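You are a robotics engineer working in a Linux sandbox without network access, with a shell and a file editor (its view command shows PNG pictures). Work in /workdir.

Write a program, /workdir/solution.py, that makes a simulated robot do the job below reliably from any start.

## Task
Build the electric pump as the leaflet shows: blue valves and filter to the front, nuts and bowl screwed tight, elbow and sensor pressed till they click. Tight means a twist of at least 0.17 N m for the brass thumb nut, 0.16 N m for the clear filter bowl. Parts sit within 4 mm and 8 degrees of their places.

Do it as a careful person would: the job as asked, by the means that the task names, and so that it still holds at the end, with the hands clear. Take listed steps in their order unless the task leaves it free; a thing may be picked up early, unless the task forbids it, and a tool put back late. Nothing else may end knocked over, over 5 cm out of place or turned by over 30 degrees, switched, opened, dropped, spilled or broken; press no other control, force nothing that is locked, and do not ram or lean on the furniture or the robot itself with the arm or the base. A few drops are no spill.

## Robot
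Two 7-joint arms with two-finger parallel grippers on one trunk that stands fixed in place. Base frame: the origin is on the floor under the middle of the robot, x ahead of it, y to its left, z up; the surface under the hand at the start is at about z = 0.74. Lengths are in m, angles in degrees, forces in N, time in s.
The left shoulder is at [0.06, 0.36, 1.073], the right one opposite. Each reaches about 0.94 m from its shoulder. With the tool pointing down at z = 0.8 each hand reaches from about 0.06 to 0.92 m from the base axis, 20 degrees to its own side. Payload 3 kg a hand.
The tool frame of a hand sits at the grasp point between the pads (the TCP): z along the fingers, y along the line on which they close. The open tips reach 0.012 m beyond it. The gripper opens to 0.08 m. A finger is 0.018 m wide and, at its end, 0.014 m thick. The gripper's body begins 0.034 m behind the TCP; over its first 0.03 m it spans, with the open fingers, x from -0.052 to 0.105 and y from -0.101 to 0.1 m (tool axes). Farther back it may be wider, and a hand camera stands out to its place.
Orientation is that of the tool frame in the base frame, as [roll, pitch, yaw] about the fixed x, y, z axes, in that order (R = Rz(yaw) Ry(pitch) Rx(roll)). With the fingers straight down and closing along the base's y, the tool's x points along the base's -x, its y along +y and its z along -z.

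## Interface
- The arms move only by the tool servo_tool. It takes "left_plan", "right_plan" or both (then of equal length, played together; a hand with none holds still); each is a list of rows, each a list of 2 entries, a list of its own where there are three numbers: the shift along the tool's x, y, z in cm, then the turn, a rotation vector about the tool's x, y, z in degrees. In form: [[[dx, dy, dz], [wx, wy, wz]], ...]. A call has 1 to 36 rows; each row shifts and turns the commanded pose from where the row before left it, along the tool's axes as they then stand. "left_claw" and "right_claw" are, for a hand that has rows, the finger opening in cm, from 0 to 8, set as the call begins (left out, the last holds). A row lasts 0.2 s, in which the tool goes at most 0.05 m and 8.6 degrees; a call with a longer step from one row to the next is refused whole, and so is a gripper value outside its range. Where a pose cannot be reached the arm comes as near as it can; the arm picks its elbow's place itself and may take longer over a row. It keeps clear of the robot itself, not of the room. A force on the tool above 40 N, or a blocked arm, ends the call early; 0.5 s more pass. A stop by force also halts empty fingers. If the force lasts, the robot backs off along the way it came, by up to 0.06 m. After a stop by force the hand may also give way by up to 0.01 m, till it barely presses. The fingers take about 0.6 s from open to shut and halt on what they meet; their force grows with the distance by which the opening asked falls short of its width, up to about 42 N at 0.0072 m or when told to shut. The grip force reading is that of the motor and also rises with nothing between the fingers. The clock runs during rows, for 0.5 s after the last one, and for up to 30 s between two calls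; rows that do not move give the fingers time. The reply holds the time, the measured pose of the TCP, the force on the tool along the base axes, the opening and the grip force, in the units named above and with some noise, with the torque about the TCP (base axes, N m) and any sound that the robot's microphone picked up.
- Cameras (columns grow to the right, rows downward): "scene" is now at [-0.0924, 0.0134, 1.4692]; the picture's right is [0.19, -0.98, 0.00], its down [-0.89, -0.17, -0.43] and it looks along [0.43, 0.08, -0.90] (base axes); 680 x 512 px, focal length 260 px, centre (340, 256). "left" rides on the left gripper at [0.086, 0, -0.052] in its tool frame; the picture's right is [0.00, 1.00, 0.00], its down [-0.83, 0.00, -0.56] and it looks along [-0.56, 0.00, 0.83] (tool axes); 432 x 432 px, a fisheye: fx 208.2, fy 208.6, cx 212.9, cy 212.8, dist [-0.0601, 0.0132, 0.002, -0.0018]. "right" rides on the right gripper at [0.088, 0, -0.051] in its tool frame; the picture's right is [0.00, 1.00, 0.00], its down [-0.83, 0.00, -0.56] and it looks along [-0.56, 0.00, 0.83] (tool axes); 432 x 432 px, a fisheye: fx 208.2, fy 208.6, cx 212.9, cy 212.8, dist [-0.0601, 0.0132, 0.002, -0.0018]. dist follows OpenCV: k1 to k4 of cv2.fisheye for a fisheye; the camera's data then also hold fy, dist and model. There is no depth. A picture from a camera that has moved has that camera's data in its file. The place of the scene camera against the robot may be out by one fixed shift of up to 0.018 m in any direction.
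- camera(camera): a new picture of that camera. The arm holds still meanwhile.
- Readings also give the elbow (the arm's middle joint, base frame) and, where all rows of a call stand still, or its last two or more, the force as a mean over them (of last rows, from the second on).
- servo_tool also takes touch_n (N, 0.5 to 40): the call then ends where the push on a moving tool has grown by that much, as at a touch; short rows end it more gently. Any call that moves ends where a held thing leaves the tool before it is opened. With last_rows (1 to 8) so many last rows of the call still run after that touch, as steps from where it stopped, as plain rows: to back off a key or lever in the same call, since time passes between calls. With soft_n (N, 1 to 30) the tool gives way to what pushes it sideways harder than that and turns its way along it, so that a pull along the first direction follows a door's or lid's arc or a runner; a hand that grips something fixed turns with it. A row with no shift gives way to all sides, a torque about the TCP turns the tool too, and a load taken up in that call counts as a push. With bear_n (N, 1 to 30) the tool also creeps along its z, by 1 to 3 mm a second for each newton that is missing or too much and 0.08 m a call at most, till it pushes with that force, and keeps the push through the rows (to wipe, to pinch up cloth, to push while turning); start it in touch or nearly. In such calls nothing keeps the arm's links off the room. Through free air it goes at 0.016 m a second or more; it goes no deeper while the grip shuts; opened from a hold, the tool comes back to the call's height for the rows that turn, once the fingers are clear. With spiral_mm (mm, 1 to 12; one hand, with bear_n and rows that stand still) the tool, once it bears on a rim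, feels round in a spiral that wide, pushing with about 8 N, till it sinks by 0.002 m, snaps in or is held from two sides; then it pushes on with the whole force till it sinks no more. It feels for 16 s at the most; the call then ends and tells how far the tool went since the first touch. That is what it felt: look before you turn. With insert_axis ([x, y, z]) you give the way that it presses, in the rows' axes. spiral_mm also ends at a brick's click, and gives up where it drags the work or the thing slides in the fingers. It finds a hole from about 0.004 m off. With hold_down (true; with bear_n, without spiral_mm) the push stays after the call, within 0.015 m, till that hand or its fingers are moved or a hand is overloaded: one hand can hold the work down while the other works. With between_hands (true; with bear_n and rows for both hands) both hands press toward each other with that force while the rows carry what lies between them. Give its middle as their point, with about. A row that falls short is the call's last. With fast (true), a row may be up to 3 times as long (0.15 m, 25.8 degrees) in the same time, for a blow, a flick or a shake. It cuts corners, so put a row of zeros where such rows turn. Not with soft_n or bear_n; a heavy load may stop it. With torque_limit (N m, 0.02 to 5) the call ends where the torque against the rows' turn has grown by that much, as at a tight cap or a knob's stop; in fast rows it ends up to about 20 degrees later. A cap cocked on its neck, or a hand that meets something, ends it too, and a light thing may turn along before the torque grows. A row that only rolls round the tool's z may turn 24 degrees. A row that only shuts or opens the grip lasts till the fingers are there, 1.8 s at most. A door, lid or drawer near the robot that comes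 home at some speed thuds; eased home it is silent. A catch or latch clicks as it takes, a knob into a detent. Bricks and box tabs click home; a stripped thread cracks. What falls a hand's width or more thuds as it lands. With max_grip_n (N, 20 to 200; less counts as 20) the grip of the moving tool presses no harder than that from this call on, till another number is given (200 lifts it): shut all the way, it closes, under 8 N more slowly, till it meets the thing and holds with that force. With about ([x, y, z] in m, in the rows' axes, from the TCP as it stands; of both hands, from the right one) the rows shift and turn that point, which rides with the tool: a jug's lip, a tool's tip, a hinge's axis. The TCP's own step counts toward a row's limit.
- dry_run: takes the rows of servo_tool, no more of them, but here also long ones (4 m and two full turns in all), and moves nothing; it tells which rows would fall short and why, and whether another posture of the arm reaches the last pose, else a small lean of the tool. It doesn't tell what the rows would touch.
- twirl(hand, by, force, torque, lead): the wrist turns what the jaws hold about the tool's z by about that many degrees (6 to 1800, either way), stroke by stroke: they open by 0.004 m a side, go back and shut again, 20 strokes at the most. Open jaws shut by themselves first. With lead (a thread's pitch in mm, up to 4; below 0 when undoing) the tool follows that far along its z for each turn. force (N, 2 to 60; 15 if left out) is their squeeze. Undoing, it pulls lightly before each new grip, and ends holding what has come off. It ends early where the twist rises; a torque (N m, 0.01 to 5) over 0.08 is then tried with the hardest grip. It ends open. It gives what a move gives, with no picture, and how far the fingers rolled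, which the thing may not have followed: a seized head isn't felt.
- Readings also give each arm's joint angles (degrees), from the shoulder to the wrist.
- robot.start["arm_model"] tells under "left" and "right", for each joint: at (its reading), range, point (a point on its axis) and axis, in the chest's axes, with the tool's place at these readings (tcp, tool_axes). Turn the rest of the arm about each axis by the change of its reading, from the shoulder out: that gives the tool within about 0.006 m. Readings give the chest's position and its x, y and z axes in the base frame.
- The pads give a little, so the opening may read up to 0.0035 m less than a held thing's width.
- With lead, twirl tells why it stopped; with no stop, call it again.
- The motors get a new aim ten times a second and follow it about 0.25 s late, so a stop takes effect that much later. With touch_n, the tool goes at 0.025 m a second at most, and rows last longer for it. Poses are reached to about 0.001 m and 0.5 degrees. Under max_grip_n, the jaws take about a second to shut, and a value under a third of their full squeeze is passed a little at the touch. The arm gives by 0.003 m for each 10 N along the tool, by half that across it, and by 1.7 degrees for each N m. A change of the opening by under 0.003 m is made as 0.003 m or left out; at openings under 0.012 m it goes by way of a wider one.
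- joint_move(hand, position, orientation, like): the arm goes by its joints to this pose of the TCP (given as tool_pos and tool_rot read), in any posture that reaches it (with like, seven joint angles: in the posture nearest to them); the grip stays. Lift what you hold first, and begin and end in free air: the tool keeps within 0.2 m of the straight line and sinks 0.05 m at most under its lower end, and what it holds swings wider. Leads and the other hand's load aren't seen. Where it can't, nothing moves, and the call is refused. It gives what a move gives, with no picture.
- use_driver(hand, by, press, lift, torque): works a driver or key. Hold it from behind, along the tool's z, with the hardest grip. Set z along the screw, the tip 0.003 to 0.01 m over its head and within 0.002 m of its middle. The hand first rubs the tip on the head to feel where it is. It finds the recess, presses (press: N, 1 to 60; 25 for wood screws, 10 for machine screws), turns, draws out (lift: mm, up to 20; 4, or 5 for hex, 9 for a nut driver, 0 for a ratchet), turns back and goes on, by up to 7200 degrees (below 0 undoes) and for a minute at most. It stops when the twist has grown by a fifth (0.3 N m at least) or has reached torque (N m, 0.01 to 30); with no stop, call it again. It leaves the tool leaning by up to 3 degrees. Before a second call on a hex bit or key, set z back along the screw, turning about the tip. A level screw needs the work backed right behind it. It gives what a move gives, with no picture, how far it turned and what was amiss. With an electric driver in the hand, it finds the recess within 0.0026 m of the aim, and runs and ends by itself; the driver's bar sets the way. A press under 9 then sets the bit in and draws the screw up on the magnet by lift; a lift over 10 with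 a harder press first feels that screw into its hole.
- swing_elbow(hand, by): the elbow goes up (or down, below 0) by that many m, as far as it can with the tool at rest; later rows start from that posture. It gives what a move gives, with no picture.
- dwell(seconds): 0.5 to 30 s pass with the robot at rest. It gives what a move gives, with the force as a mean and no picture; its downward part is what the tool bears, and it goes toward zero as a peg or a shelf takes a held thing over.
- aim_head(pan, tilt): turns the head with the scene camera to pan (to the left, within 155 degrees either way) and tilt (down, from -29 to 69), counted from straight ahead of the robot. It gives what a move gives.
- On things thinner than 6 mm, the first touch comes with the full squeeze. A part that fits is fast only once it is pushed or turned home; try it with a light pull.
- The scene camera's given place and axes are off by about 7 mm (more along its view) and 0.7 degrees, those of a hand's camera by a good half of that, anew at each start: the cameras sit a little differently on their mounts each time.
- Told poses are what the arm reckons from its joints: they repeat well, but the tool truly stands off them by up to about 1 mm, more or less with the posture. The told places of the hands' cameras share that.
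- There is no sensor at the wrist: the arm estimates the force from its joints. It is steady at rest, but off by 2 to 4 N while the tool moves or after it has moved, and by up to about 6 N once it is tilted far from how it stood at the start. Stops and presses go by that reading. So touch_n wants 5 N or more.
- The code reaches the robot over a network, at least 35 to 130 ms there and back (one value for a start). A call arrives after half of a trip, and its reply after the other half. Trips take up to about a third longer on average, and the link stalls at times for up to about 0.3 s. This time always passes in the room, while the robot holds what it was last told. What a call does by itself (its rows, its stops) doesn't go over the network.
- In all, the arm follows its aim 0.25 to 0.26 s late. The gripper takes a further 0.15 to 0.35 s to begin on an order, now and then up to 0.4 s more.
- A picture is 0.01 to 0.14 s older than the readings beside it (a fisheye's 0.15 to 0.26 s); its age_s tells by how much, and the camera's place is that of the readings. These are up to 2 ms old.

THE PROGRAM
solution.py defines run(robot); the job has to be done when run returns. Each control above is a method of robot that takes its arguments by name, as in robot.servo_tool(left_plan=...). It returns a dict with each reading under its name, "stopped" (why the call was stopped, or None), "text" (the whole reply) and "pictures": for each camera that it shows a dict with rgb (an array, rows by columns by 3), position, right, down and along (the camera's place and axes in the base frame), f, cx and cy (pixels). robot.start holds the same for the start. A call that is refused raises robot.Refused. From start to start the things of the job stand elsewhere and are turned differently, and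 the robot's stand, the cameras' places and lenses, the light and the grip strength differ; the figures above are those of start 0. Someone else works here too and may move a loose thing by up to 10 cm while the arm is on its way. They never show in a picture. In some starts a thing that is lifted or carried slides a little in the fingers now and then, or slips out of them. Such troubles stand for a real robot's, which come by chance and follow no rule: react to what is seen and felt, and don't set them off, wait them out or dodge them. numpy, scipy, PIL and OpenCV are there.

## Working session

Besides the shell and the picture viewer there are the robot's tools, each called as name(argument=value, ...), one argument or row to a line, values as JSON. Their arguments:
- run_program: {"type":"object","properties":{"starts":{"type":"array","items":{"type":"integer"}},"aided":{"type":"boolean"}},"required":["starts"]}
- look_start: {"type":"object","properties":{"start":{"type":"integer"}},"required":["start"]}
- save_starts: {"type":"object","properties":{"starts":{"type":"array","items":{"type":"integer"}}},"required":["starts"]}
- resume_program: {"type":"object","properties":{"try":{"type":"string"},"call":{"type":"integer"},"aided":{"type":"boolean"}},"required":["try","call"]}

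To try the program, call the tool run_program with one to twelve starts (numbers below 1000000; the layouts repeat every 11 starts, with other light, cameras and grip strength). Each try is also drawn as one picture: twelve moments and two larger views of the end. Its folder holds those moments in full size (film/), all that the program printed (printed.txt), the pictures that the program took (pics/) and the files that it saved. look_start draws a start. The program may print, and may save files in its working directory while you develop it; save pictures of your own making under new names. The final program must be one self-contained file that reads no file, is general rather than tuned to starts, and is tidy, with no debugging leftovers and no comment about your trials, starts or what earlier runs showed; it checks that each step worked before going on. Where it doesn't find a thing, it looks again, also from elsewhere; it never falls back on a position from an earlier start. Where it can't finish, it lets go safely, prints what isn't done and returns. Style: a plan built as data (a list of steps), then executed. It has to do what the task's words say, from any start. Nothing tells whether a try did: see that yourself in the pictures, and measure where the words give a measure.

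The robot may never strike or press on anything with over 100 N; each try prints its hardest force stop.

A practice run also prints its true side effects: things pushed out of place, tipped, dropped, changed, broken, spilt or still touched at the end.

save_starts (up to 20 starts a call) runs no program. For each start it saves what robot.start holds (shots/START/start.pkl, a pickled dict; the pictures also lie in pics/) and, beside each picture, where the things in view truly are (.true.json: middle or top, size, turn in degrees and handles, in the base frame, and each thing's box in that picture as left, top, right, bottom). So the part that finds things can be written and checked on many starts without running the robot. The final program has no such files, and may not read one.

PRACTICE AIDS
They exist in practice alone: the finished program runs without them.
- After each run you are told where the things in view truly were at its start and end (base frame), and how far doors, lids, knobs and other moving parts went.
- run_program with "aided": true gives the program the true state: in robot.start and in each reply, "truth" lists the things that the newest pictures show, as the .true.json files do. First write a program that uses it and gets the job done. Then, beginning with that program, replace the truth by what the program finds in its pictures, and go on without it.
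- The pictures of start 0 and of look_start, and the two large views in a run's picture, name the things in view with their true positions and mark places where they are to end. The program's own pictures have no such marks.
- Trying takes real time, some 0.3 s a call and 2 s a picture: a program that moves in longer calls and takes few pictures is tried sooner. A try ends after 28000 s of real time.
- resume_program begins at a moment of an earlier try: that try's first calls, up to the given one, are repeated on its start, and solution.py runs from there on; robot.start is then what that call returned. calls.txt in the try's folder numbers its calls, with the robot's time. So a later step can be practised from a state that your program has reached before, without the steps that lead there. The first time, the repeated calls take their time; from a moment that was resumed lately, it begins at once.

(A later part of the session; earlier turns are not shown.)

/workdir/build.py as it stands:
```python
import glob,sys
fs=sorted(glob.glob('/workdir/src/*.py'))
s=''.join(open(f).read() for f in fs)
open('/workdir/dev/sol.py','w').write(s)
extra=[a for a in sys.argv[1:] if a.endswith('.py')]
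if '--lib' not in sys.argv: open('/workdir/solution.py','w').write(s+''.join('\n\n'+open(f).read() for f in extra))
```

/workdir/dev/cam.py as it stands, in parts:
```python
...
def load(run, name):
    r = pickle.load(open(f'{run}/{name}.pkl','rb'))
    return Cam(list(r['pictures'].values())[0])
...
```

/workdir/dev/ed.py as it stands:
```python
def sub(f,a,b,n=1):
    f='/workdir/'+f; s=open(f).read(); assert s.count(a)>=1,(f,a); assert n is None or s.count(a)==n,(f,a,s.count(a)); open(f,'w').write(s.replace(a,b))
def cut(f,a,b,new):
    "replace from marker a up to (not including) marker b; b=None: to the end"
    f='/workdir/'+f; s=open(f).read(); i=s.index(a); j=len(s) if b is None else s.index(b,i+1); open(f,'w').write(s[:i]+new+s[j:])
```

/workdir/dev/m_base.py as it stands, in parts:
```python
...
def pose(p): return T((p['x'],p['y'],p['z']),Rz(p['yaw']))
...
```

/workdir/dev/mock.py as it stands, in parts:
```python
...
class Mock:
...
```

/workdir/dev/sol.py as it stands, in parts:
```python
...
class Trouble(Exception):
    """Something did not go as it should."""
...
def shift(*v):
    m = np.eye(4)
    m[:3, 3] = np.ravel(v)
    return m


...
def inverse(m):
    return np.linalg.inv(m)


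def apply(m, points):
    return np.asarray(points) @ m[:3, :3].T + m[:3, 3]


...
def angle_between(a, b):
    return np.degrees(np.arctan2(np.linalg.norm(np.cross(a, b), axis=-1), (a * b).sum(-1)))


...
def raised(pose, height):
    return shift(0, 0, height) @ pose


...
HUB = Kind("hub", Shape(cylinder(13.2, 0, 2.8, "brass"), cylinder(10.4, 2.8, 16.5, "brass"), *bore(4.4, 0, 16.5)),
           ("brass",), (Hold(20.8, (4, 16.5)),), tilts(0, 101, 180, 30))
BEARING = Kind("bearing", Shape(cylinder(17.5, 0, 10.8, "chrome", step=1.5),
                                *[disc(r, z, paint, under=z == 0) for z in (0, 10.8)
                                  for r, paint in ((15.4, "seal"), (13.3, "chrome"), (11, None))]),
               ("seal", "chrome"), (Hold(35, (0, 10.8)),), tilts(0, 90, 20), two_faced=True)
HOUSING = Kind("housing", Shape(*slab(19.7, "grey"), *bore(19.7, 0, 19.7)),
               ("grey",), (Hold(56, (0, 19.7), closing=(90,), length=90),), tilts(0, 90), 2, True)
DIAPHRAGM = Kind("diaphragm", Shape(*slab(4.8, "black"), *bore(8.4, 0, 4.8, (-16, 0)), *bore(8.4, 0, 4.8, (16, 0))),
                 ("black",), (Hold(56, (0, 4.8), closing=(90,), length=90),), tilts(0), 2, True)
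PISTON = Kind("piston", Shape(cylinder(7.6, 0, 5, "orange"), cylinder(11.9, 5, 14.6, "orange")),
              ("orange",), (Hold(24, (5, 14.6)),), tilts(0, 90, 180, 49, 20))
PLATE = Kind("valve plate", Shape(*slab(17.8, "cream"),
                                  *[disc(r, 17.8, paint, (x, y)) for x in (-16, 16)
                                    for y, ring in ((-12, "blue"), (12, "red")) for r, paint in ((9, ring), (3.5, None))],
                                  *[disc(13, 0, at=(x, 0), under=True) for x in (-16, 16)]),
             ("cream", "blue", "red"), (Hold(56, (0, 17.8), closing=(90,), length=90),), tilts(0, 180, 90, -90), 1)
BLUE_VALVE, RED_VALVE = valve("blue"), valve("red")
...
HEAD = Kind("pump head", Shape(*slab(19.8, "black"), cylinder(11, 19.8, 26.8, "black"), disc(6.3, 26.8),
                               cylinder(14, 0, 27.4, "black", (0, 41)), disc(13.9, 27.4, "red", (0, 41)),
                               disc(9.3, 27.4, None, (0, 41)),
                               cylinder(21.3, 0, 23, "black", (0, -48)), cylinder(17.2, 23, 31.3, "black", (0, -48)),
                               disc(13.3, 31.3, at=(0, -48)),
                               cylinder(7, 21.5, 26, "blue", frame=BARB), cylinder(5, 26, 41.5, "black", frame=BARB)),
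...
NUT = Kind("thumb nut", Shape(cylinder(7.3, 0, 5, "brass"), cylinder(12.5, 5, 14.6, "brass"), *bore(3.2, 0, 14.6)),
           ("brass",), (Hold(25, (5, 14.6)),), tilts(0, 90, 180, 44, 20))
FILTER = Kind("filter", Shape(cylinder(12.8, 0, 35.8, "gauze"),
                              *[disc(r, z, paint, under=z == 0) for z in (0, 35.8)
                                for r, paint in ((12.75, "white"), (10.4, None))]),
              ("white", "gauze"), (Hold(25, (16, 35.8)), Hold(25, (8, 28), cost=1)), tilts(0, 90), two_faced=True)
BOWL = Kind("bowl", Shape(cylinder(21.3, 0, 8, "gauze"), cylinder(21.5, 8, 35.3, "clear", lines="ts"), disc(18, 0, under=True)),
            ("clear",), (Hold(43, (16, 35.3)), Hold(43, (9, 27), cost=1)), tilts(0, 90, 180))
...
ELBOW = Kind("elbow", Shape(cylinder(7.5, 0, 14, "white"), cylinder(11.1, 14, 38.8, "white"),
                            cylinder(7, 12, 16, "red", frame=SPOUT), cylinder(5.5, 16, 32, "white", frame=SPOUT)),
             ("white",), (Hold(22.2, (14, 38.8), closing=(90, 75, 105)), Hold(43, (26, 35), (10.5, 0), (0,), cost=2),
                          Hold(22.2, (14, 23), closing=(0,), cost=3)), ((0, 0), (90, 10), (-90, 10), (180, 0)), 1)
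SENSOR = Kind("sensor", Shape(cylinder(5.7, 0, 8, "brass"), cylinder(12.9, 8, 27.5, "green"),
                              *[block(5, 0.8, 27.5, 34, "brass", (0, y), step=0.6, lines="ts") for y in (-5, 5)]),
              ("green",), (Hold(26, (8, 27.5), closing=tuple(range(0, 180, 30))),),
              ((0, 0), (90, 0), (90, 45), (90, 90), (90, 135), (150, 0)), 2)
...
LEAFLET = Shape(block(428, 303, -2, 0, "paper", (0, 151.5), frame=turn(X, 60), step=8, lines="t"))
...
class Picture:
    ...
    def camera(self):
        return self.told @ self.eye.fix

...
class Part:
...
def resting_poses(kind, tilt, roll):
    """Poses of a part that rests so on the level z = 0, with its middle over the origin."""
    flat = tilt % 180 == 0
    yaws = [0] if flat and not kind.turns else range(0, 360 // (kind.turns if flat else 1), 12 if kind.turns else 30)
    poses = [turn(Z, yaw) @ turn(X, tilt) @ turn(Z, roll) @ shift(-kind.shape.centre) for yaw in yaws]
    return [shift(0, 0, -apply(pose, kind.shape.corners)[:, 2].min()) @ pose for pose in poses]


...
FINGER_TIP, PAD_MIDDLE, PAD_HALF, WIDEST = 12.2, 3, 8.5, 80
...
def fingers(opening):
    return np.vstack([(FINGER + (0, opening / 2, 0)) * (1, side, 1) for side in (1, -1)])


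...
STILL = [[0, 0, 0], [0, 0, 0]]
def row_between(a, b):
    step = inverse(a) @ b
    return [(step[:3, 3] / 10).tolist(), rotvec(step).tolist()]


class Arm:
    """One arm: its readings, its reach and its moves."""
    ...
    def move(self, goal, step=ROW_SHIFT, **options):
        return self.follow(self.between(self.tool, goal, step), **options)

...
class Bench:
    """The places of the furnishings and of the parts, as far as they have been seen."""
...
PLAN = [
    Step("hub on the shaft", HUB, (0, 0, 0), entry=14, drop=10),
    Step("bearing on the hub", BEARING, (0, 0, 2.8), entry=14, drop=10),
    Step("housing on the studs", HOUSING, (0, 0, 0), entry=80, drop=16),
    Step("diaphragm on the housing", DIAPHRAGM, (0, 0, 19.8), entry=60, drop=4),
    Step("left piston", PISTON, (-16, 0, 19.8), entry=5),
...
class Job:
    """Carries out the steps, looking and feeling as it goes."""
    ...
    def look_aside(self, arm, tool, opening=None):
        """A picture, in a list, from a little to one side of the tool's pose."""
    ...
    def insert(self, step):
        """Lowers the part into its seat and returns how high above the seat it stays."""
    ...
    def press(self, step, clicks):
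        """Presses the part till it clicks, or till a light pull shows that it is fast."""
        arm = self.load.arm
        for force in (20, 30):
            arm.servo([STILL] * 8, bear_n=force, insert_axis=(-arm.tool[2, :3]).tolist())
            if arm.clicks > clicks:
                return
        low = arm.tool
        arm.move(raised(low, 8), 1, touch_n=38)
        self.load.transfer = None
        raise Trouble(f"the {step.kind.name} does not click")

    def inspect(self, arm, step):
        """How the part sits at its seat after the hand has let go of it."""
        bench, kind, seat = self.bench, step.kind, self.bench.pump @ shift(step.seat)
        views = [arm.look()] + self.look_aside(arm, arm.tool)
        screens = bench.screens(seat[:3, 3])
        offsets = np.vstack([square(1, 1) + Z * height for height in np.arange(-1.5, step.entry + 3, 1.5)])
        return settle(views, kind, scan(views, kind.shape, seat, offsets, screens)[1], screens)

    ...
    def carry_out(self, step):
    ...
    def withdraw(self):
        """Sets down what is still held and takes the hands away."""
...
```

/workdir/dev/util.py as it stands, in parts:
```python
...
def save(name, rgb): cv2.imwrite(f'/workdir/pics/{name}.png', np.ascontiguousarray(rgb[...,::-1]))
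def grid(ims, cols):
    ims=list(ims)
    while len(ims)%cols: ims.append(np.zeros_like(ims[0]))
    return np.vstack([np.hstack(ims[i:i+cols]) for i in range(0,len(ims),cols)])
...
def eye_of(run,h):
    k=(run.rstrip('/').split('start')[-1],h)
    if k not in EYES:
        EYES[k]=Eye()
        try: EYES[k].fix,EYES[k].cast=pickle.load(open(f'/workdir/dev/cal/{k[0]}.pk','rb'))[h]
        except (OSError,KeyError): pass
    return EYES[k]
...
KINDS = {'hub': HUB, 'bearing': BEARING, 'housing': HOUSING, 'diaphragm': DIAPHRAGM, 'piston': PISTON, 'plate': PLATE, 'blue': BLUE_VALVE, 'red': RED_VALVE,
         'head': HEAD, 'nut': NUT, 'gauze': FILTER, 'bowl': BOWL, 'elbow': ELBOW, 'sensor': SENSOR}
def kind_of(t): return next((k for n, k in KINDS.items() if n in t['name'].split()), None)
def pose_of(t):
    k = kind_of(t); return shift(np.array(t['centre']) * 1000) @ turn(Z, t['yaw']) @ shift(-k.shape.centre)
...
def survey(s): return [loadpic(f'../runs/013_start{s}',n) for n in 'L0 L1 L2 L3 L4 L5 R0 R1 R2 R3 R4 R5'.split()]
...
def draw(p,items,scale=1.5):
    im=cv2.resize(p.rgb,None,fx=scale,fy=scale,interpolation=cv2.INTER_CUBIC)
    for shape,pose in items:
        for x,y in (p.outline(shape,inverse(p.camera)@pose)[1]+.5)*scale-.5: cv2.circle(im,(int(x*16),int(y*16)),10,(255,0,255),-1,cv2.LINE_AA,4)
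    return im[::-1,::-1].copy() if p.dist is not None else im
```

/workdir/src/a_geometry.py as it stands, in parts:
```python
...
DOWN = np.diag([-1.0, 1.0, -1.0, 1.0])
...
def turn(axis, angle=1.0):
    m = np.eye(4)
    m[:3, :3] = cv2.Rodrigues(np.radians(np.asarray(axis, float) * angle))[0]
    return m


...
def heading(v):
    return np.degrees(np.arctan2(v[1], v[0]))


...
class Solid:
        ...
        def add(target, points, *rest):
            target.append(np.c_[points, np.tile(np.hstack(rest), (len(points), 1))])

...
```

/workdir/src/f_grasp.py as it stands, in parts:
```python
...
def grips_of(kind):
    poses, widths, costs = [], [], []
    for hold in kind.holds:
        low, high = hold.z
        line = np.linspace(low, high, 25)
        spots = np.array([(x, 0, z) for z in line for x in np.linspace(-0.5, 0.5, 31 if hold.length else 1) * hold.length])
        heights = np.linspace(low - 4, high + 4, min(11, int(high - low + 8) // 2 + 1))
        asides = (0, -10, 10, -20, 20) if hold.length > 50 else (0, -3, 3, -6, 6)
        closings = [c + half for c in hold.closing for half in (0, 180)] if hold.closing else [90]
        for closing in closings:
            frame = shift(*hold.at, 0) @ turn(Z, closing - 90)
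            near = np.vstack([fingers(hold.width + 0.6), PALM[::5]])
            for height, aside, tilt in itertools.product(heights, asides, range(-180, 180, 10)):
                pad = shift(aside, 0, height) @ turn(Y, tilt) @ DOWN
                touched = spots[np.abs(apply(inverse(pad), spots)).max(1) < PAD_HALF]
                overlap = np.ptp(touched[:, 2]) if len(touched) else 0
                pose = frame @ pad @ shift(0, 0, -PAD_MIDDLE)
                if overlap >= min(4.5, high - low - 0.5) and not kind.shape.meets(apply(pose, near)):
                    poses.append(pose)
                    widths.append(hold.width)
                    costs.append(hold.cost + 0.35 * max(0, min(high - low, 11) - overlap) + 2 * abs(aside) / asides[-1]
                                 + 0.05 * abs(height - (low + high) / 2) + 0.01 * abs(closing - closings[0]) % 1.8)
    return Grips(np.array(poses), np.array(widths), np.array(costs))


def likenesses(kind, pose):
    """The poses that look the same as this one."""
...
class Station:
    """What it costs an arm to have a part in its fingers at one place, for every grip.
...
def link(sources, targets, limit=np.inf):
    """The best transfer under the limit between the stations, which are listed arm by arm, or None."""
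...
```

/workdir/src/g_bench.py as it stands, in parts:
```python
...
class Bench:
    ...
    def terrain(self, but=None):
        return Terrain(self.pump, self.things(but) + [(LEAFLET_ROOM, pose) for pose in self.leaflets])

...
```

```bash
cd /workdir; cat > /tmp/e3.py <<'E'
import sys; sys.path.insert(0,'/workdir/dev')
from ed import *
j='src/i_job.py'
cut(j,'        low = arm.tool\n','    def inspect(','''        if arm.move(raised(arm.tool, 10), 1, touch_n=12):
            arm.servo([STILL] * 8, bear_n=20, insert_axis=(-arm.tool[2, :3]).tolist())
            return
        self.load.transfer = None
        raise Trouble(f"the {step.kind.name} does not click")

''')
E
python3 /tmp/e3.py; python3 build.py --lib; cd dev; python3 -c "
import pickle
r=pickle.load(open('../runs/011_start4/bow_tw0.pkl','rb')); print([k for k in r['state'] if not k.startswith(('left_','right_'))], r['state']['fingers rolled'])"
cat > t_plan.py <<'E'
"""plans all steps on a layout with a kinematic stand-in and perfect sight"""
from util import *
import sol, time, sys, mock, io, contextlib
NAMES={k.name:k for k in KINDS.values()}
def go(s):
    rob=mock.Mock(0); job=Job(rob); cal=pickle.load(open(f'cal/{s}.pk','rb'))
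    T=pickle.load(open(f'../runs/013_start{s}/T.pkl','rb'))
    b=job.bench=Bench(cal['pump'],cal['mat'],[st.kind for st in PLAN]); b.leaflets=cal['leaf']
    b.loose=[Part(NAMES[n],p,sc) for n,p,sc in pickle.load(open(f'cal/{s}_found.pk','rb'))]
    for p in b.loose:
        t=[t for t in T if kind_of(t) is p.kind and np.linalg.norm(np.array(t['centre'])*1000-p.centre)<12]
        if t and t[0]['tilt']==0 and p.kind is not SENSOR and p.kind is not ELBOW: p.pose=pose_of(t[0]); p.pose[2,3]=t[0]['foot_top_z'][0]*1000+b.pump[2,3]-841
        elif t and t[0]['tilt']==101:
            r=resting_poses(p.kind,101,0); p.pose=shift(*t[0]['centre'][:2],0)@shift(*(np.array(t[0]['centre'][:2])*999),b.mat[2,3]+8)@r[(s*5)%12]
    Arm.look=lambda self:None; Bench.review=lambda *a,**k:None; Bench.update=lambda *a,**k:None; sol.see_held=lambda p,k,h,s:h
    Job.inspect=lambda self,arm,step:(self.look_aside(arm,arm.tool),Part(step.kind,self.bench.pump@shift(step.seat)))[1]
    out=[]; g0=Job.grasp; sv=rob.servo_tool
    class J(Job):
        def grasp(self,arm,part,start,tr):
            rob.width=tr.width; a,e=start@tr.grip,tr.end@tr.grip
            out.append('%s%s%.0f(%.0f,%.0f)%s'%(part.kind.name.split()[-1][:3],arm.name[0].upper(),tr.cost,angle_between(a[:3,2],-Z),angle_between(e[:3,2],-Z),'' if tr.final else '>%s'%apply(inverse(b.pump),tr.end[:3,3])[:2].round()))
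            g0(self,arm,part,start,tr)
        def set_down(self):
            e=self.load.transfer.end if self.load.transfer else None; Job.set_down(self)
            if e is not None: b.loose[-1].pose=e
    job.__class__=J
    def servo(**a):
        for h in ('left','right'):
            if a.get(h+'_claw')==0: a[h+'_claw']=rob.width/10-.1
        r=sv(**a); r['heard']='snap' if a.get('bear_n',0)>=20 else None; r['stopped']=None
        for arm in job.arms: r[arm.name+'_elbow']=[0,0,2]
        return r
    rob.servo_tool=servo; rob.twirl=lambda **a:dict(rob.state,**{'fingers rolled':2400,'stopped':'twist'})
    t0=time.process_time()
    for st in PLAN:
        if not any(p.kind is st.kind for p in b.loose): out.append('NO '+st.name); continue
        t=time.process_time(); f=io.StringIO()
        with contextlib.redirect_stdout(f):
            try: job.carry_out(st)
            except Hopeless as e: out.append('HOPELESS '+st.name); job.load=None
        if f.getvalue(): out.append(str(collections.Counter(f.getvalue().strip().split('\n'))))
        if time.process_time()-t>10: out.append('cpu%.0f'%(time.process_time()-t))
    job.withdraw()
    print(s%11,'cpu %.0f'%(time.process_time()-t0),'t',rob.state['t'],' '.join(out),flush=True)
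if __name__=='__main__':
    import multiprocessing as mp
    with mp.Pool(2,maxtasksperchild=1) as P: P.map(go,[308+int(a) for a in sys.argv[1:]] or range(308,319),1)
E
export OMP_NUM_THREADS=1 OPENBLAS_NUM_THREADS=1; time python3 t_plan.py 7 2
```

```text
['stopped', 'text', 't', 'chest position', 'chest axes', 'head pan, tilt', 'fingers rolled', 'strokes'] 706.0multiprocessing.pool.RemoteTraceback: 
"""
Traceback (most recent call last):
  File "/workdir/dev/t_plan.py", line 39, in go
    try: job.carry_out(st)
         ~~~~~~~~~~~~~^^^^
  File "/workdir/dev/sol.py", line 1802, in carry_out
    self.fetch(step)
    ~~~~~~~~~~^^^^^^
  File "/workdir/dev/sol.py", line 1607, in fetch
    if not any(part.kind is step.kind for part in bench.loose) and not self.search(step.kind):
                                                                       ~~~~~~~~~~~^^^^^^^^^^^
  File "/workdir/dev/sol.py", line 1596, in search
    self.bench.update(pictures, np.mean([p.camera[:3, 3] for p in pictures] or [arm.shoulder], axis=0), 450)
                                         ^^^^^^^^
AttributeError: 'NoneType' object has no attribute 'camera'
"""

The above exception was the direct cause of the following exception:

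Traceback (most recent call last):
  File "/workdir/dev/t_plan.py", line 47, in <module>
    with mp.Pool(2,maxtasksperchild=1) as P: P.map(go,[308+int(a) for a in sys.argv[1:]] or range(308,319),1)
                                             ~~~~~^^^^^^^^^^^^^^^^^^^^^^^^^^^^^^^^^^^^^^^^^^^^^^^^^^^^^^^^^^^
AttributeError: 'NoneType' object has no attribute 'camera'

real	0m28.134s
user	0m36.791s
sys	0m1.644s
```

```bash
cd /workdir/dev; sed -i 's/Arm.look=lambda self:None;/Arm.look=lambda self:None; Job.search=lambda *a:False;/' t_plan.py; export OMP_NUM_THREADS=1 OPENBLAS_NUM_THREADS=1; time python3 t_plan.py 7 2
```

```text
7 cpu 200 t 1020.8 hubR8(40,40) beaR5(0,0) houR7(10,10) diaR5(10,10) pisL5(0,0) HOPELESS right piston Counter({'right piston: there is no way to take the piston': 1}) plaL8(10,10) valL3(0,0) valL4(0,0) valL3(0,0) valL5(0,0) heaL3(10,10) nutL46(0,0)>[196.   4.] nutL46(0,0)>[280. -20.] nutL46(0,0)>[196.   4.] nutL46(0,0)>[280. -20.] nutL46(0,0)>[196.   4.] nutL46(0,0)>[280. -20.] nutL46(0,0)>[196.   4.] nutL46(0,0)>[280. -20.] nutL46(0,0)>[196.   4.] nutL46(0,0)>[280. -20.] HOPELESS left thumb nut cpu76 nutL46(0,0)>[196.   4.] nutL46(0,0)>[280. -20.] nutL46(0,0)>[196.   4.] nutL46(0,0)>[280. -20.] nutL46(0,0)>[196.   4.] nutL46(0,0)>[280. -20.] nutL46(0,0)>[196.   4.] nutL46(0,0)>[280. -20.] nutL46(0,0)>[196.   4.] nutL46(0,0)>[280. -20.] HOPELESS right thumb nut cpu74 filR1(0,0) bowR2(0,0) elbL2(4,0) senL2(0,0)
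2 cpu 204 t 1015.1 hubR9(40,40) HOPELESS bearing on the hub Counter({'bearing on the hub: there is no way to take the bearing': 1}) houR10(20,20) HOPELESS diaphragm on the housing Counter({'diaphragm on the housing: there is no way to take the diaphragm': 1}) pisR6(20,20) pisR11(10,10) plaL3(0,0) valL3(0,0) valL3(0,0) valL3(0,0) valL7(20,20) heaL2(0,0) nutR46(0,0)>[172.  -8.] nutR46(0,0)>[172.  -8.] nutR46(0,0)>[172.  -8.] nutR46(0,0)>[172.  -8.] nutR46(0,0)>[172.  -8.] nutR46(0,0)>[172.  -8.] nutR46(0,0)>[172.  -8.] nutR46(0,0)>[172.  -8.] nutR46(0,0)>[172.  -8.] nutR46(0,0)>[172.  -8.] HOPELESS left thumb nut cpu80 nutR46(0,0)>[172.  -8.] nutR46(0,0)>[172.  -8.] nutR46(0,0)>[172.  -8.] nutR46(0,0)>[172.  -8.] nutR46(0,0)>[172.  -8.] nutR46(0,0)>[172.  -8.] nutR46(0,0)>[172.  -8.] nutR46(0,0)>[172.  -8.] nutR46(0,0)>[172.  -8.] nutR46(0,0)>[172.  -8.] HOPELESS right thumb nut cpu72 filR4(20,20) bowR10(30,30)>[-104. -116.] bowL1(0,0) elbR8(30,30) senR5(20,20)
real	3m29.344s
user	6m40.185s
sys	0m5.066s
```

```bash
cd /workdir/dev; cat > t_x.py <<'E'
from util import *
ims=[]
for s,pl in ((315,(-7,96)),(310,(42,92)),(313,(18,97)),(317,(21,133))):
    ps=survey(s); cal=pickle.load(open(f'cal/{s}.pk','rb')); pump,mat=cal['pump'],cal['mat']
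    print(s%11,[((inverse(pump)@l)[:2,3].round(),round(heading((inverse(pump)@l)[:3,0]),1)) for l in cal['leaf']])
    ims+= [draw(ps[5],[(LEAFLET,cal['leaf'][0])],1)]
save('x',grid(ims,2))
E
python3 t_x.py
```

```text
7 [(array([-274.,   51.]), np.float64(-0.1)), (array([643.,  51.]), np.float64(-0.3))]
2 [(array([-279.,   55.]), np.float64(0.3)), (array([645.,  47.]), np.float64(0.3))]
5 [(array([-281.,   50.]), np.float64(-0.4)), (array([645.,  48.]), np.float64(-0.0))]
9 [(array([-339.,  -10.]), np.float64(1.6)), (array([646.,  46.]), np.float64(0.4))]
```

View /workdir/pics/x.png

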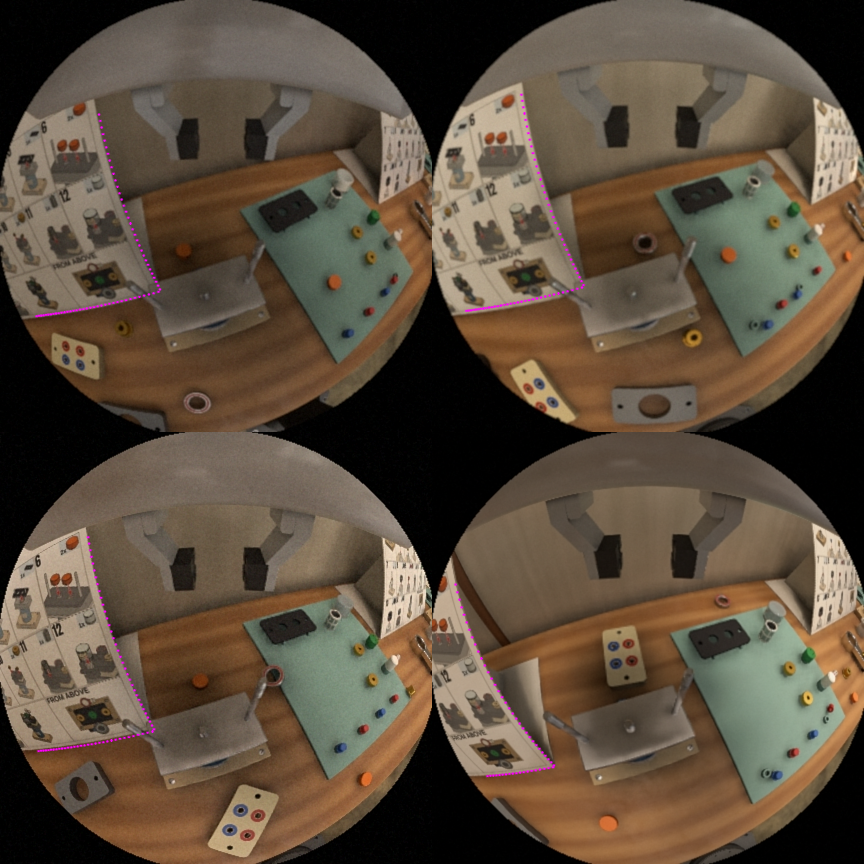

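```bash
cd /workdir
cat > /tmp/e4.py <<'E'
import sys; sys.path.insert(0,'/workdir/dev')
from ed import *
sub('src/f_grasp.py','min(11, int(high - low + 8) // 2 + 1))','min(13, int(high - low + 8) + 1))')
sub('src/f_grasp.py','overlap >= min(4.5, high - low - 0.5)','overlap >= min(4.5, 0.6 * (high - low))')
E
python3 /tmp/e4.py; python3 build.py --lib; cd dev; cat > t_feas.py <<'E'
from util import *
import time, sys, mock
NAMES={k.name:k for k in KINDS.values()}
def bench_of(s):
    cal=pickle.load(open(f'cal/{s}.pk','rb')); T=pickle.load(open(f'../runs/013_start{s}/T.pkl','rb'))
    b=Bench(cal['pump'],cal['mat'],[st.kind for st in PLAN]); b.leaflets=cal['leaf']
    b.loose=[Part(NAMES[n],p,sc) for n,p,sc in pickle.load(open(f'cal/{s}_found.pk','rb'))]
    for p in b.loose:
        t=[t for t in T if kind_of(t) is p.kind and np.linalg.norm(np.array(t['centre'])*1000-p.centre)<12]
        if t and t[0]['tilt']==0 and p.kind is not SENSOR and p.kind is not ELBOW: p.pose=pose_of(t[0]); p.pose[2,3]=t[0]['foot_top_z'][0]*1000+b.pump[2,3]-841
        elif t and t[0]['tilt']==101: p.pose=shift(*(np.array(t[0]['centre'][:2])*1000),b.mat[2,3]+8)@resting_poses(p.kind,101,0)[(s*5)%12]
    return b
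def go(s):
    b=bench_of(s); arms=Job(mock.Mock(0)).arms; out=[]
    for st in PLAN:
        part=next((p for p in b.loose if p.kind is st.kind),None)
        if part is None: continue
        ter=b.terrain(part); g=grips_of(st.kind); src=[Station(a,g,likenesses(st.kind,part.pose),ter) for a in arms]
        tr=link(src,src)
        if not tr or tr.cost>14: out.append('%s%s %s'%(st.kind.name,apply(inverse(b.pump),part.centre)[:2].round(),'NONE' if not tr else '%.0f'%tr.cost))
        b.loose.remove(part); b.built.append(Part(st.kind,b.pump@shift(st.seat)))
    print(s%11,b.pump[:2,3].round(),out,flush=True)
if __name__=='__main__':
    import multiprocessing as mp
    with mp.Pool(2) as P: P.map(go,[308+int(a) for a in sys.argv[1:]] or range(308,319),1)
E
export OMP_NUM_THREADS=1 OPENBLAS_NUM_THREADS=1; time python3 t_feas.py
```

```text
0 [496. 160.] ['hub[ 36. 146.] NONE', 'housing[   7. -117.] NONE', 'piston[331. 203.] NONE', 'elbow[345. -41.] NONE']
1 [694. 209.] ['bearing[ 41. 156.] NONE', 'diaphragm[196. 152.] NONE', 'valve plate[-182.  -20.] NONE']
2 [744. 110.] ['bearing[42. 93.] NONE', 'diaphragm[166. 144.] NONE']
3 [694. 110.] ['bearing[357. 207.] NONE', 'piston[ 37. 109.] NONE']
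4 [645. 159.] ['hub[308. 200.] NONE']
5 [694. 109.] ['hub[411. -98.] NONE', 'diaphragm[202. 146.] NONE', 'piston[18. 98.] NONE']
6 [595. 160.] ['valve plate[-184.   12.] NONE']
7 [495. 160.] ['piston[-8. 97.] NONE']
8 [445. 209.] ['piston[213. 207.] NONE']
9 [695. 110.] ['bearing[249. 197.] NONE', 'valve plate[ 22. 133.] NONE']
10 [496. 160.] ['piston[230. 213.] NONE']
real	1m38.728s
user	2m51.937s
sys	0m7.594s
```

```bash
cd /workdir; cat > dev/exp6.py <<'E'
import pickle
np.set_printoptions(precision=1, suppress=True, linewidth=200)
KINDS = {'hub': HUB, 'bearing': BEARING, 'housing': HOUSING, 'diaphragm': DIAPHRAGM, 'piston': PISTON, 'plate': PLATE, 'blue': BLUE_VALVE, 'red': RED_VALVE,
         'head': HEAD, 'nut': NUT, 'gauze': FILTER, 'bowl': BOWL, 'elbow': ELBOW, 'sensor': SENSOR}
def kind_of(t): return next((k for n, k in KINDS.items() if n in t['name'].split()), None)
def at(x, y, z, yaw=0): return shift(x, y, z) @ turn(Z, yaw) @ DOWN
def run(robot):
    L, R = Arm(robot, 'left'), Arm(robot, 'right')
    T = [t for t in robot.start['truth'] if kind_of(t)]
    d = next(t for t in T if 'diaph' in t['name'])['centre']
    PUMP = shift(494.1, 160, 841) @ turn(Z, -90)
    if round(d[0] * 1000) == 624:
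        R.move(at(300, -480, 1150))
        stud = apply(PUMP, (42, 0, 79.5))
        def probe(start, way, yaw):
            "stud top at tool point start, then moving along way"
            def tool(p): return shift(stud) @ turn(Z, yaw) @ DOWN @ shift(-np.array(p, float))
            a = tool(start); L.move(raised(L.tool, 1010 - L.tool[2, 3])); L.move(raised(a, 1010 - a[2, 3]), opening=0); L.move(a, 25)
            s = L.move(tool(np.add(start, way)), 1.5, touch_n=6); p = apply(inverse(L.tool), stud); print(start, '->', p, bool(s)); L.move(a, 10)
        for y in (92, 55):
            for z in (-60, -80, -105): probe((45, y, z), (-32, 0, 0), -90)
        probe((45, -92, -105), (-32, 0, 0), -90)
        probe((0, -118, -105), (0, 25, 0), 0)
        for x in (60, 75, 90, 102): probe((x, 0, -40), (0, 0, -45), -90)
        probe((125, 0, -100), (-25, 0, 0), -90); probe((95, -35, -100), (0, 25, 0), -90); probe((95, 35, -100), (0, -25, 0), -90)
        L.move(raised(L.tool, 1010 - L.tool[2, 3]))
        a = shift(apply(PUMP, (100, 200, 60))) @ turn(Y, -55) @ DOWN
        L.move(raised(a, 100)); L.move(a); L.move(shift(45, 0, 0) @ a, 1.5, touch_n=6); print('wall', apply(inverse(PUMP) @ L.tool, fingers(0))[:, 1].max()); L.move(a); L.move(raised(a, 100))
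        return
    def where(arm, kind, near):
        t = min((t for t in robot.camera(camera=arm.name)['truth'] if kind_of(t) is kind), key=lambda t: np.linalg.norm(np.array(t['centre']) * 1000 - near))
        return np.array(t['centre']) * 1000, t['yaw'], t['tilt'], t['foot_top_z'][1] * 1000
    def drag(arm, kind, place, off, lean, way, force, yaw=0):
        c = apply(PUMP, (*place, -95)); arm.move(raised(arm.tool, 1010 - arm.tool[2, 3])); arm.move(at(*c[:2], 1010, yaw), opening=80); arm.move(at(*c[:2], 870, yaw))
        c, y0, t0, top = where(arm, kind, c)
        rot = turn(Z, yaw) @ turn(Y, -lean) @ DOWN; tip = np.array([9 * np.sign(lean), 47, FINGER_TIP])
        a = shift(np.array([c[0] + off[0], c[1] + off[1], top]) - apply(rot, tip)) @ rot
        arm.move(raised(a, 40)); arm.move(raised(a, 6), 10); arm.move(raised(a, -5), 1, touch_n=5); dz = arm.tool[2, 3] - a[2, 3]
        way = np.array([*way, 0.]); n = int(np.linalg.norm(way) / 3); b = arm.tool
        axis = (-arm.tool[2, :3]).tolist()
        try: r = arm.servo([STILL] * 3 + [row_between(b, shift(way / n) @ b)] * n, bear_n=force, insert_axis=axis)
        except robot.Refused as e: print(e); return
        went = arm.tool[:3, 3] - b[:3, 3]; arm.move(raised(arm.tool, 70), 15)
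        c2, y1, t1, _ = where(arm, kind, c)
        print(kind.name, 'lean', lean, 'f', force, 'touch %.1f' % dz, 'tool', went, 'part', c2 - c, 'yaw', y1 - y0, 'tilt', t1, np.array(r[arm.name + '_wrist_force']), r['stopped'] or '')
    R.move(at(300, -480, 1150))
    drag(L, BEARING, (-63, -127), (0, 0), 0, (0, -40), 5, -90)
    drag(L, HOUSING, (-170, -147), (0, 38), 0, (30, 0), 6)
    drag(L, PLATE, (-234, -29), (0, 0), 20, (0, 30), 6)
    drag(L, HUB, (-129, 5), (0, 0), 0, (-40, 0), 5, 180 - 20)
    L.move(raised(L.tool, 1010 - L.tool[2, 3])); L.move(at(300, 480, 1150))
    drag(R, PISTON, (184, -42), (0, 0), 0, (30, 0), 5)
    drag(R, PISTON, (184, -12), (0, 0), 25, (-30, 0), 5)
    drag(R, DIAPHRAGM, (182, 105), (-18, -22), 25, (-25, 0), 5)
    drag(R, DIAPHRAGM, (182, 90), (0, 0), 0, (-25, 0), 9)
    R.move(raised(R.tool, 100))
E
python3 build.py dev/exp6.py
```

```text
(no output)
```

run_program(
  starts=[7,10],
  aided=true,
)

```text
start 7: the program crashed; ended at 25 s after 11 calls; force stops 0; side effects: none; picture: runs/014_start7/film.png
truly, at the start (base frame, m): brass drive hub middle [0.5, 0.29, 0.748], turned 127.0 degrees; steel bearing middle [0.368, 0.223, 0.745], turned -115.0 degrees; grey drive housing middle [0.347, 0.33, 0.75], turned -104.0 degrees; black diaphragm middle [0.601, -0.022, 0.758], turned -83.0 degrees; orange piston middle [0.592, 0.168, 0.747], turned 127.0 degrees; orange piston middle [0.453, -0.025, 0.755], turned 152.0 degrees; cream valve plate middle [0.465, 0.394, 0.749], turned -107.0 degrees; blue inlet valve middle [0.368, -0.009, 0.758], turned -83.0 degrees; blue inlet valve middle [0.381, -0.118, 0.758], turned -83.0 degrees; red outlet valve middle [0.374, -0.063, 0.758], turned -83.0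 degrees; red outlet valve middle [0.385, -0.155, 0.757], turned 114.0 degrees; black pump head middle [0.419, 0.575, 0.756], turned -6.0 degrees; gauze filter middle [0.587, -0.119, 0.766], turned -83.0 degrees; brass thumb nut middle [0.452, -0.125, 0.755], turned 137.0 degrees; brass thumb nut middle [0.508, -0.129, 0.755], turned -83.0 degrees; clear filter bowl middle [0.62, -0.181, 0.766], turned -83.0 degrees
truly, at the end (base frame, m): brass drive hub middle [0.5, 0.29, 0.748], turned 127.0 degrees; steel bearing middle [0.368, 0.178, 0.745], turned -120.0 degrees; grey drive housing middle [0.347, 0.33, 0.75], turned -104.0 degrees; black diaphragm middle [0.601, -0.022, 0.758], turned -83.0 degrees; orange piston middle [0.592, 0.168, 0.747], turned 127.0 degrees; orange piston middle [0.453, -0.025, 0.755], turned 152.0 degrees; cream valve plate middle [0.465, 0.394, 0.749], turned -107.0 degrees; blue inlet valve middle [0.368, -0.009, 0.758], turned -83.0 degrees; blue inlet valve middle [0.381, -0.118, 0.758], turned -83.0 degrees; red outlet valve middle [0.374, -0.063, 0.758], turned -83.0 degrees; red outlet valve middle [0.385, -0.155, 0.757], turned 114.0 degrees; black pump head middle [0.419, 0.575, 0.756], turned -6.0 degrees; gauze filter middle [0.587, -0.119, 0.766], turned -83.0 degrees; brass thumb nut middle [0.452, -0.125, 0.755], turned 137.0 degrees; brass thumb nut middle [0.508, -0.129, 0.755], turned -83.0 degrees; clear filter bowl middle [0.62, -0.181, 0.766], turned -83.0 degrees
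Traceback (most recent call last):
  File "solution.py", line 1885, in run
    drag(L, BEARING, (-63, -127), (0, 0), 0, (0, -40), 5, -90)
    ~~~~^^^^^^^^^^^^^^^^^^^^^^^^^^^^^^^^^^^^^^^^^^^^^^^^^^^^^^
  File "solution.py", line 1881, in drag
    went = arm.tool[:3, 3] - b[:3, 3]; arm.move(raised(arm.tool, 70), 15)
                                       ~~~~~~~~^^^^^^^^^^^^^^^^^^^^^^^^^^
  File "solution.py", line 1037, in move
    return self.follow(self.between(self.tool, goal, step), **options)
           ~~~~~~~~~~~^^^^^^^^^^^^^^^^^^^^^^^^^^^^^^^^^^^^^^^^^^^^^^^^
  File "solution.py", line 1031, in follow
    stopped = self.servo([row_between(a, b) for a, b in zip(way, way[1:])], **options)["stopped"]
              ~~~~~~~~~~^^^^^^^^^^^^^^^^^^^^^^^^^^^^^^^^^^^^^^^^^^^^^^^^^^^^^^^^^^^^^^
  File "solution.py", line 1025, in servo
    return self.read(self.robot.servo_tool(**options))
                     ~~~~~~~~~~~~~~~~~~~~~^^^^^^^^^^^
Refused: row 1 steps farther than a row can; nothing moved

start 10: the program ran to its end; ended at 166 s after 82 calls; force stops 2, the hardest at 52 N; side effects: none; picture: runs/014_start10/film.png
truly, at the start (base frame, m): brass drive hub middle [0.317, -0.227, 0.748], turned -152.0 degrees; steel bearing middle [0.531, 0.01, 0.753], turned 106.0 degrees; grey drive housing middle [0.359, 0.169, 0.75], turned -74.0 degrees; black diaphragm middle [0.624, -0.035, 0.758], turned -91.0 degrees; orange piston middle [0.625, 0.123, 0.747], turned -10.0 degrees; orange piston middle [0.709, -0.07, 0.747], turned 114.0 degrees; cream valve plate middle [0.335, 0.319, 0.749], turned 81.0 degrees; blue inlet valve middle [0.395, 0.007, 0.758], turned -91.0 degrees; blue inlet valve middle [0.394, -0.103, 0.758],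 turned -91.0 degrees; red outlet valve middle [0.394, -0.048, 0.758], turned -91.0 degrees; red outlet valve middle [0.393, -0.158, 0.758], turned -91.0 degrees; black pump head middle [0.392, 0.465, 0.756], turned -168.0 degrees; gauze filter middle [0.591, -0.145, 0.766], turned 160.0 degrees; brass thumb nut middle [0.445, -0.143, 0.755], turned 96.0 degrees; brass thumb nut middle [0.519, -0.129, 0.755], turned -91.0 degrees; clear filter bowl middle [0.623, -0.195, 0.766], turned -91.0 degrees
truly, at the end (base frame, m): brass drive hub middle [0.317, -0.227, 0.748], turned -152.0 degrees; steel bearing middle [0.531, 0.01, 0.753], turned 106.0 degrees; grey drive housing middle [0.359, 0.169, 0.75], turned -74.0 degrees; black diaphragm middle [0.624, -0.035, 0.758], turned -91.0 degrees; orange piston middle [0.625, 0.123, 0.747], turned -10.0 degrees; orange piston middle [0.709, -0.07, 0.747], turned 114.0 degrees; cream valve plate middle [0.335, 0.319, 0.749], turned 81.0 degrees; blue inlet valve middle [0.395, 0.007, 0.758], turned -91.0 degrees; blue inlet valve middle [0.394, -0.103, 0.758], turned -91.0 degrees; red outlet valve middle [0.394, -0.048, 0.758], turned -91.0 degrees; red outlet valve middle [0.393, -0.158, 0.758], turned -91.0 degrees; black pump head middle [0.392, 0.465, 0.756], turned -168.0 degrees; gauze filter middle [0.591, -0.145, 0.766], turned 160.0 degrees; brass thumb nut middle [0.445, -0.143, 0.755], turned 96.0 degrees; brass thumb nut middle [0.519, -0.129, 0.755], turned -91.0 degrees; clear filter bowl middle [0.623, -0.195, 0.766], turned -91.0 degrees
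(45, 92, -60) -> [ 23.   92.5 -60. ] True
(45, 92, -80) -> [ 24.7  92.8 -79. ] True
(45, 92, -105) -> [  27.1   93.  -104.7] True
(45, 55, -60) -> [ 21.5  55.  -60.5] True
(45, 55, -80) -> [ 21.5  55.7 -79.8] True
(45, 55, -105) -> [  33.    54.4 -103.6] True
(45, -92, -105) -> [  20.9  -92.  -105.6] True
(0, -118, -105) -> [   1.6 -117.   -33.7] True
(60, 0, -40) -> [ 60.5  -0.5 -75.1] True
(75, 0, -40) -> [ 76.2   0.6 -60.6] True
(90, 0, -40) -> [ 89.5   1.2 -51.4] True
(102, 0, -40) -> [103.7   0.9 -57.8] True
(125, 0, -100) -> [ 111.6    0.4 -100. ] True
(95, -35, -100) -> [  93.4  -14.6 -100.6] True
(95, 35, -100) -> [ 93.8  15.9 -99.2] True
wall 255.43566132019066
```

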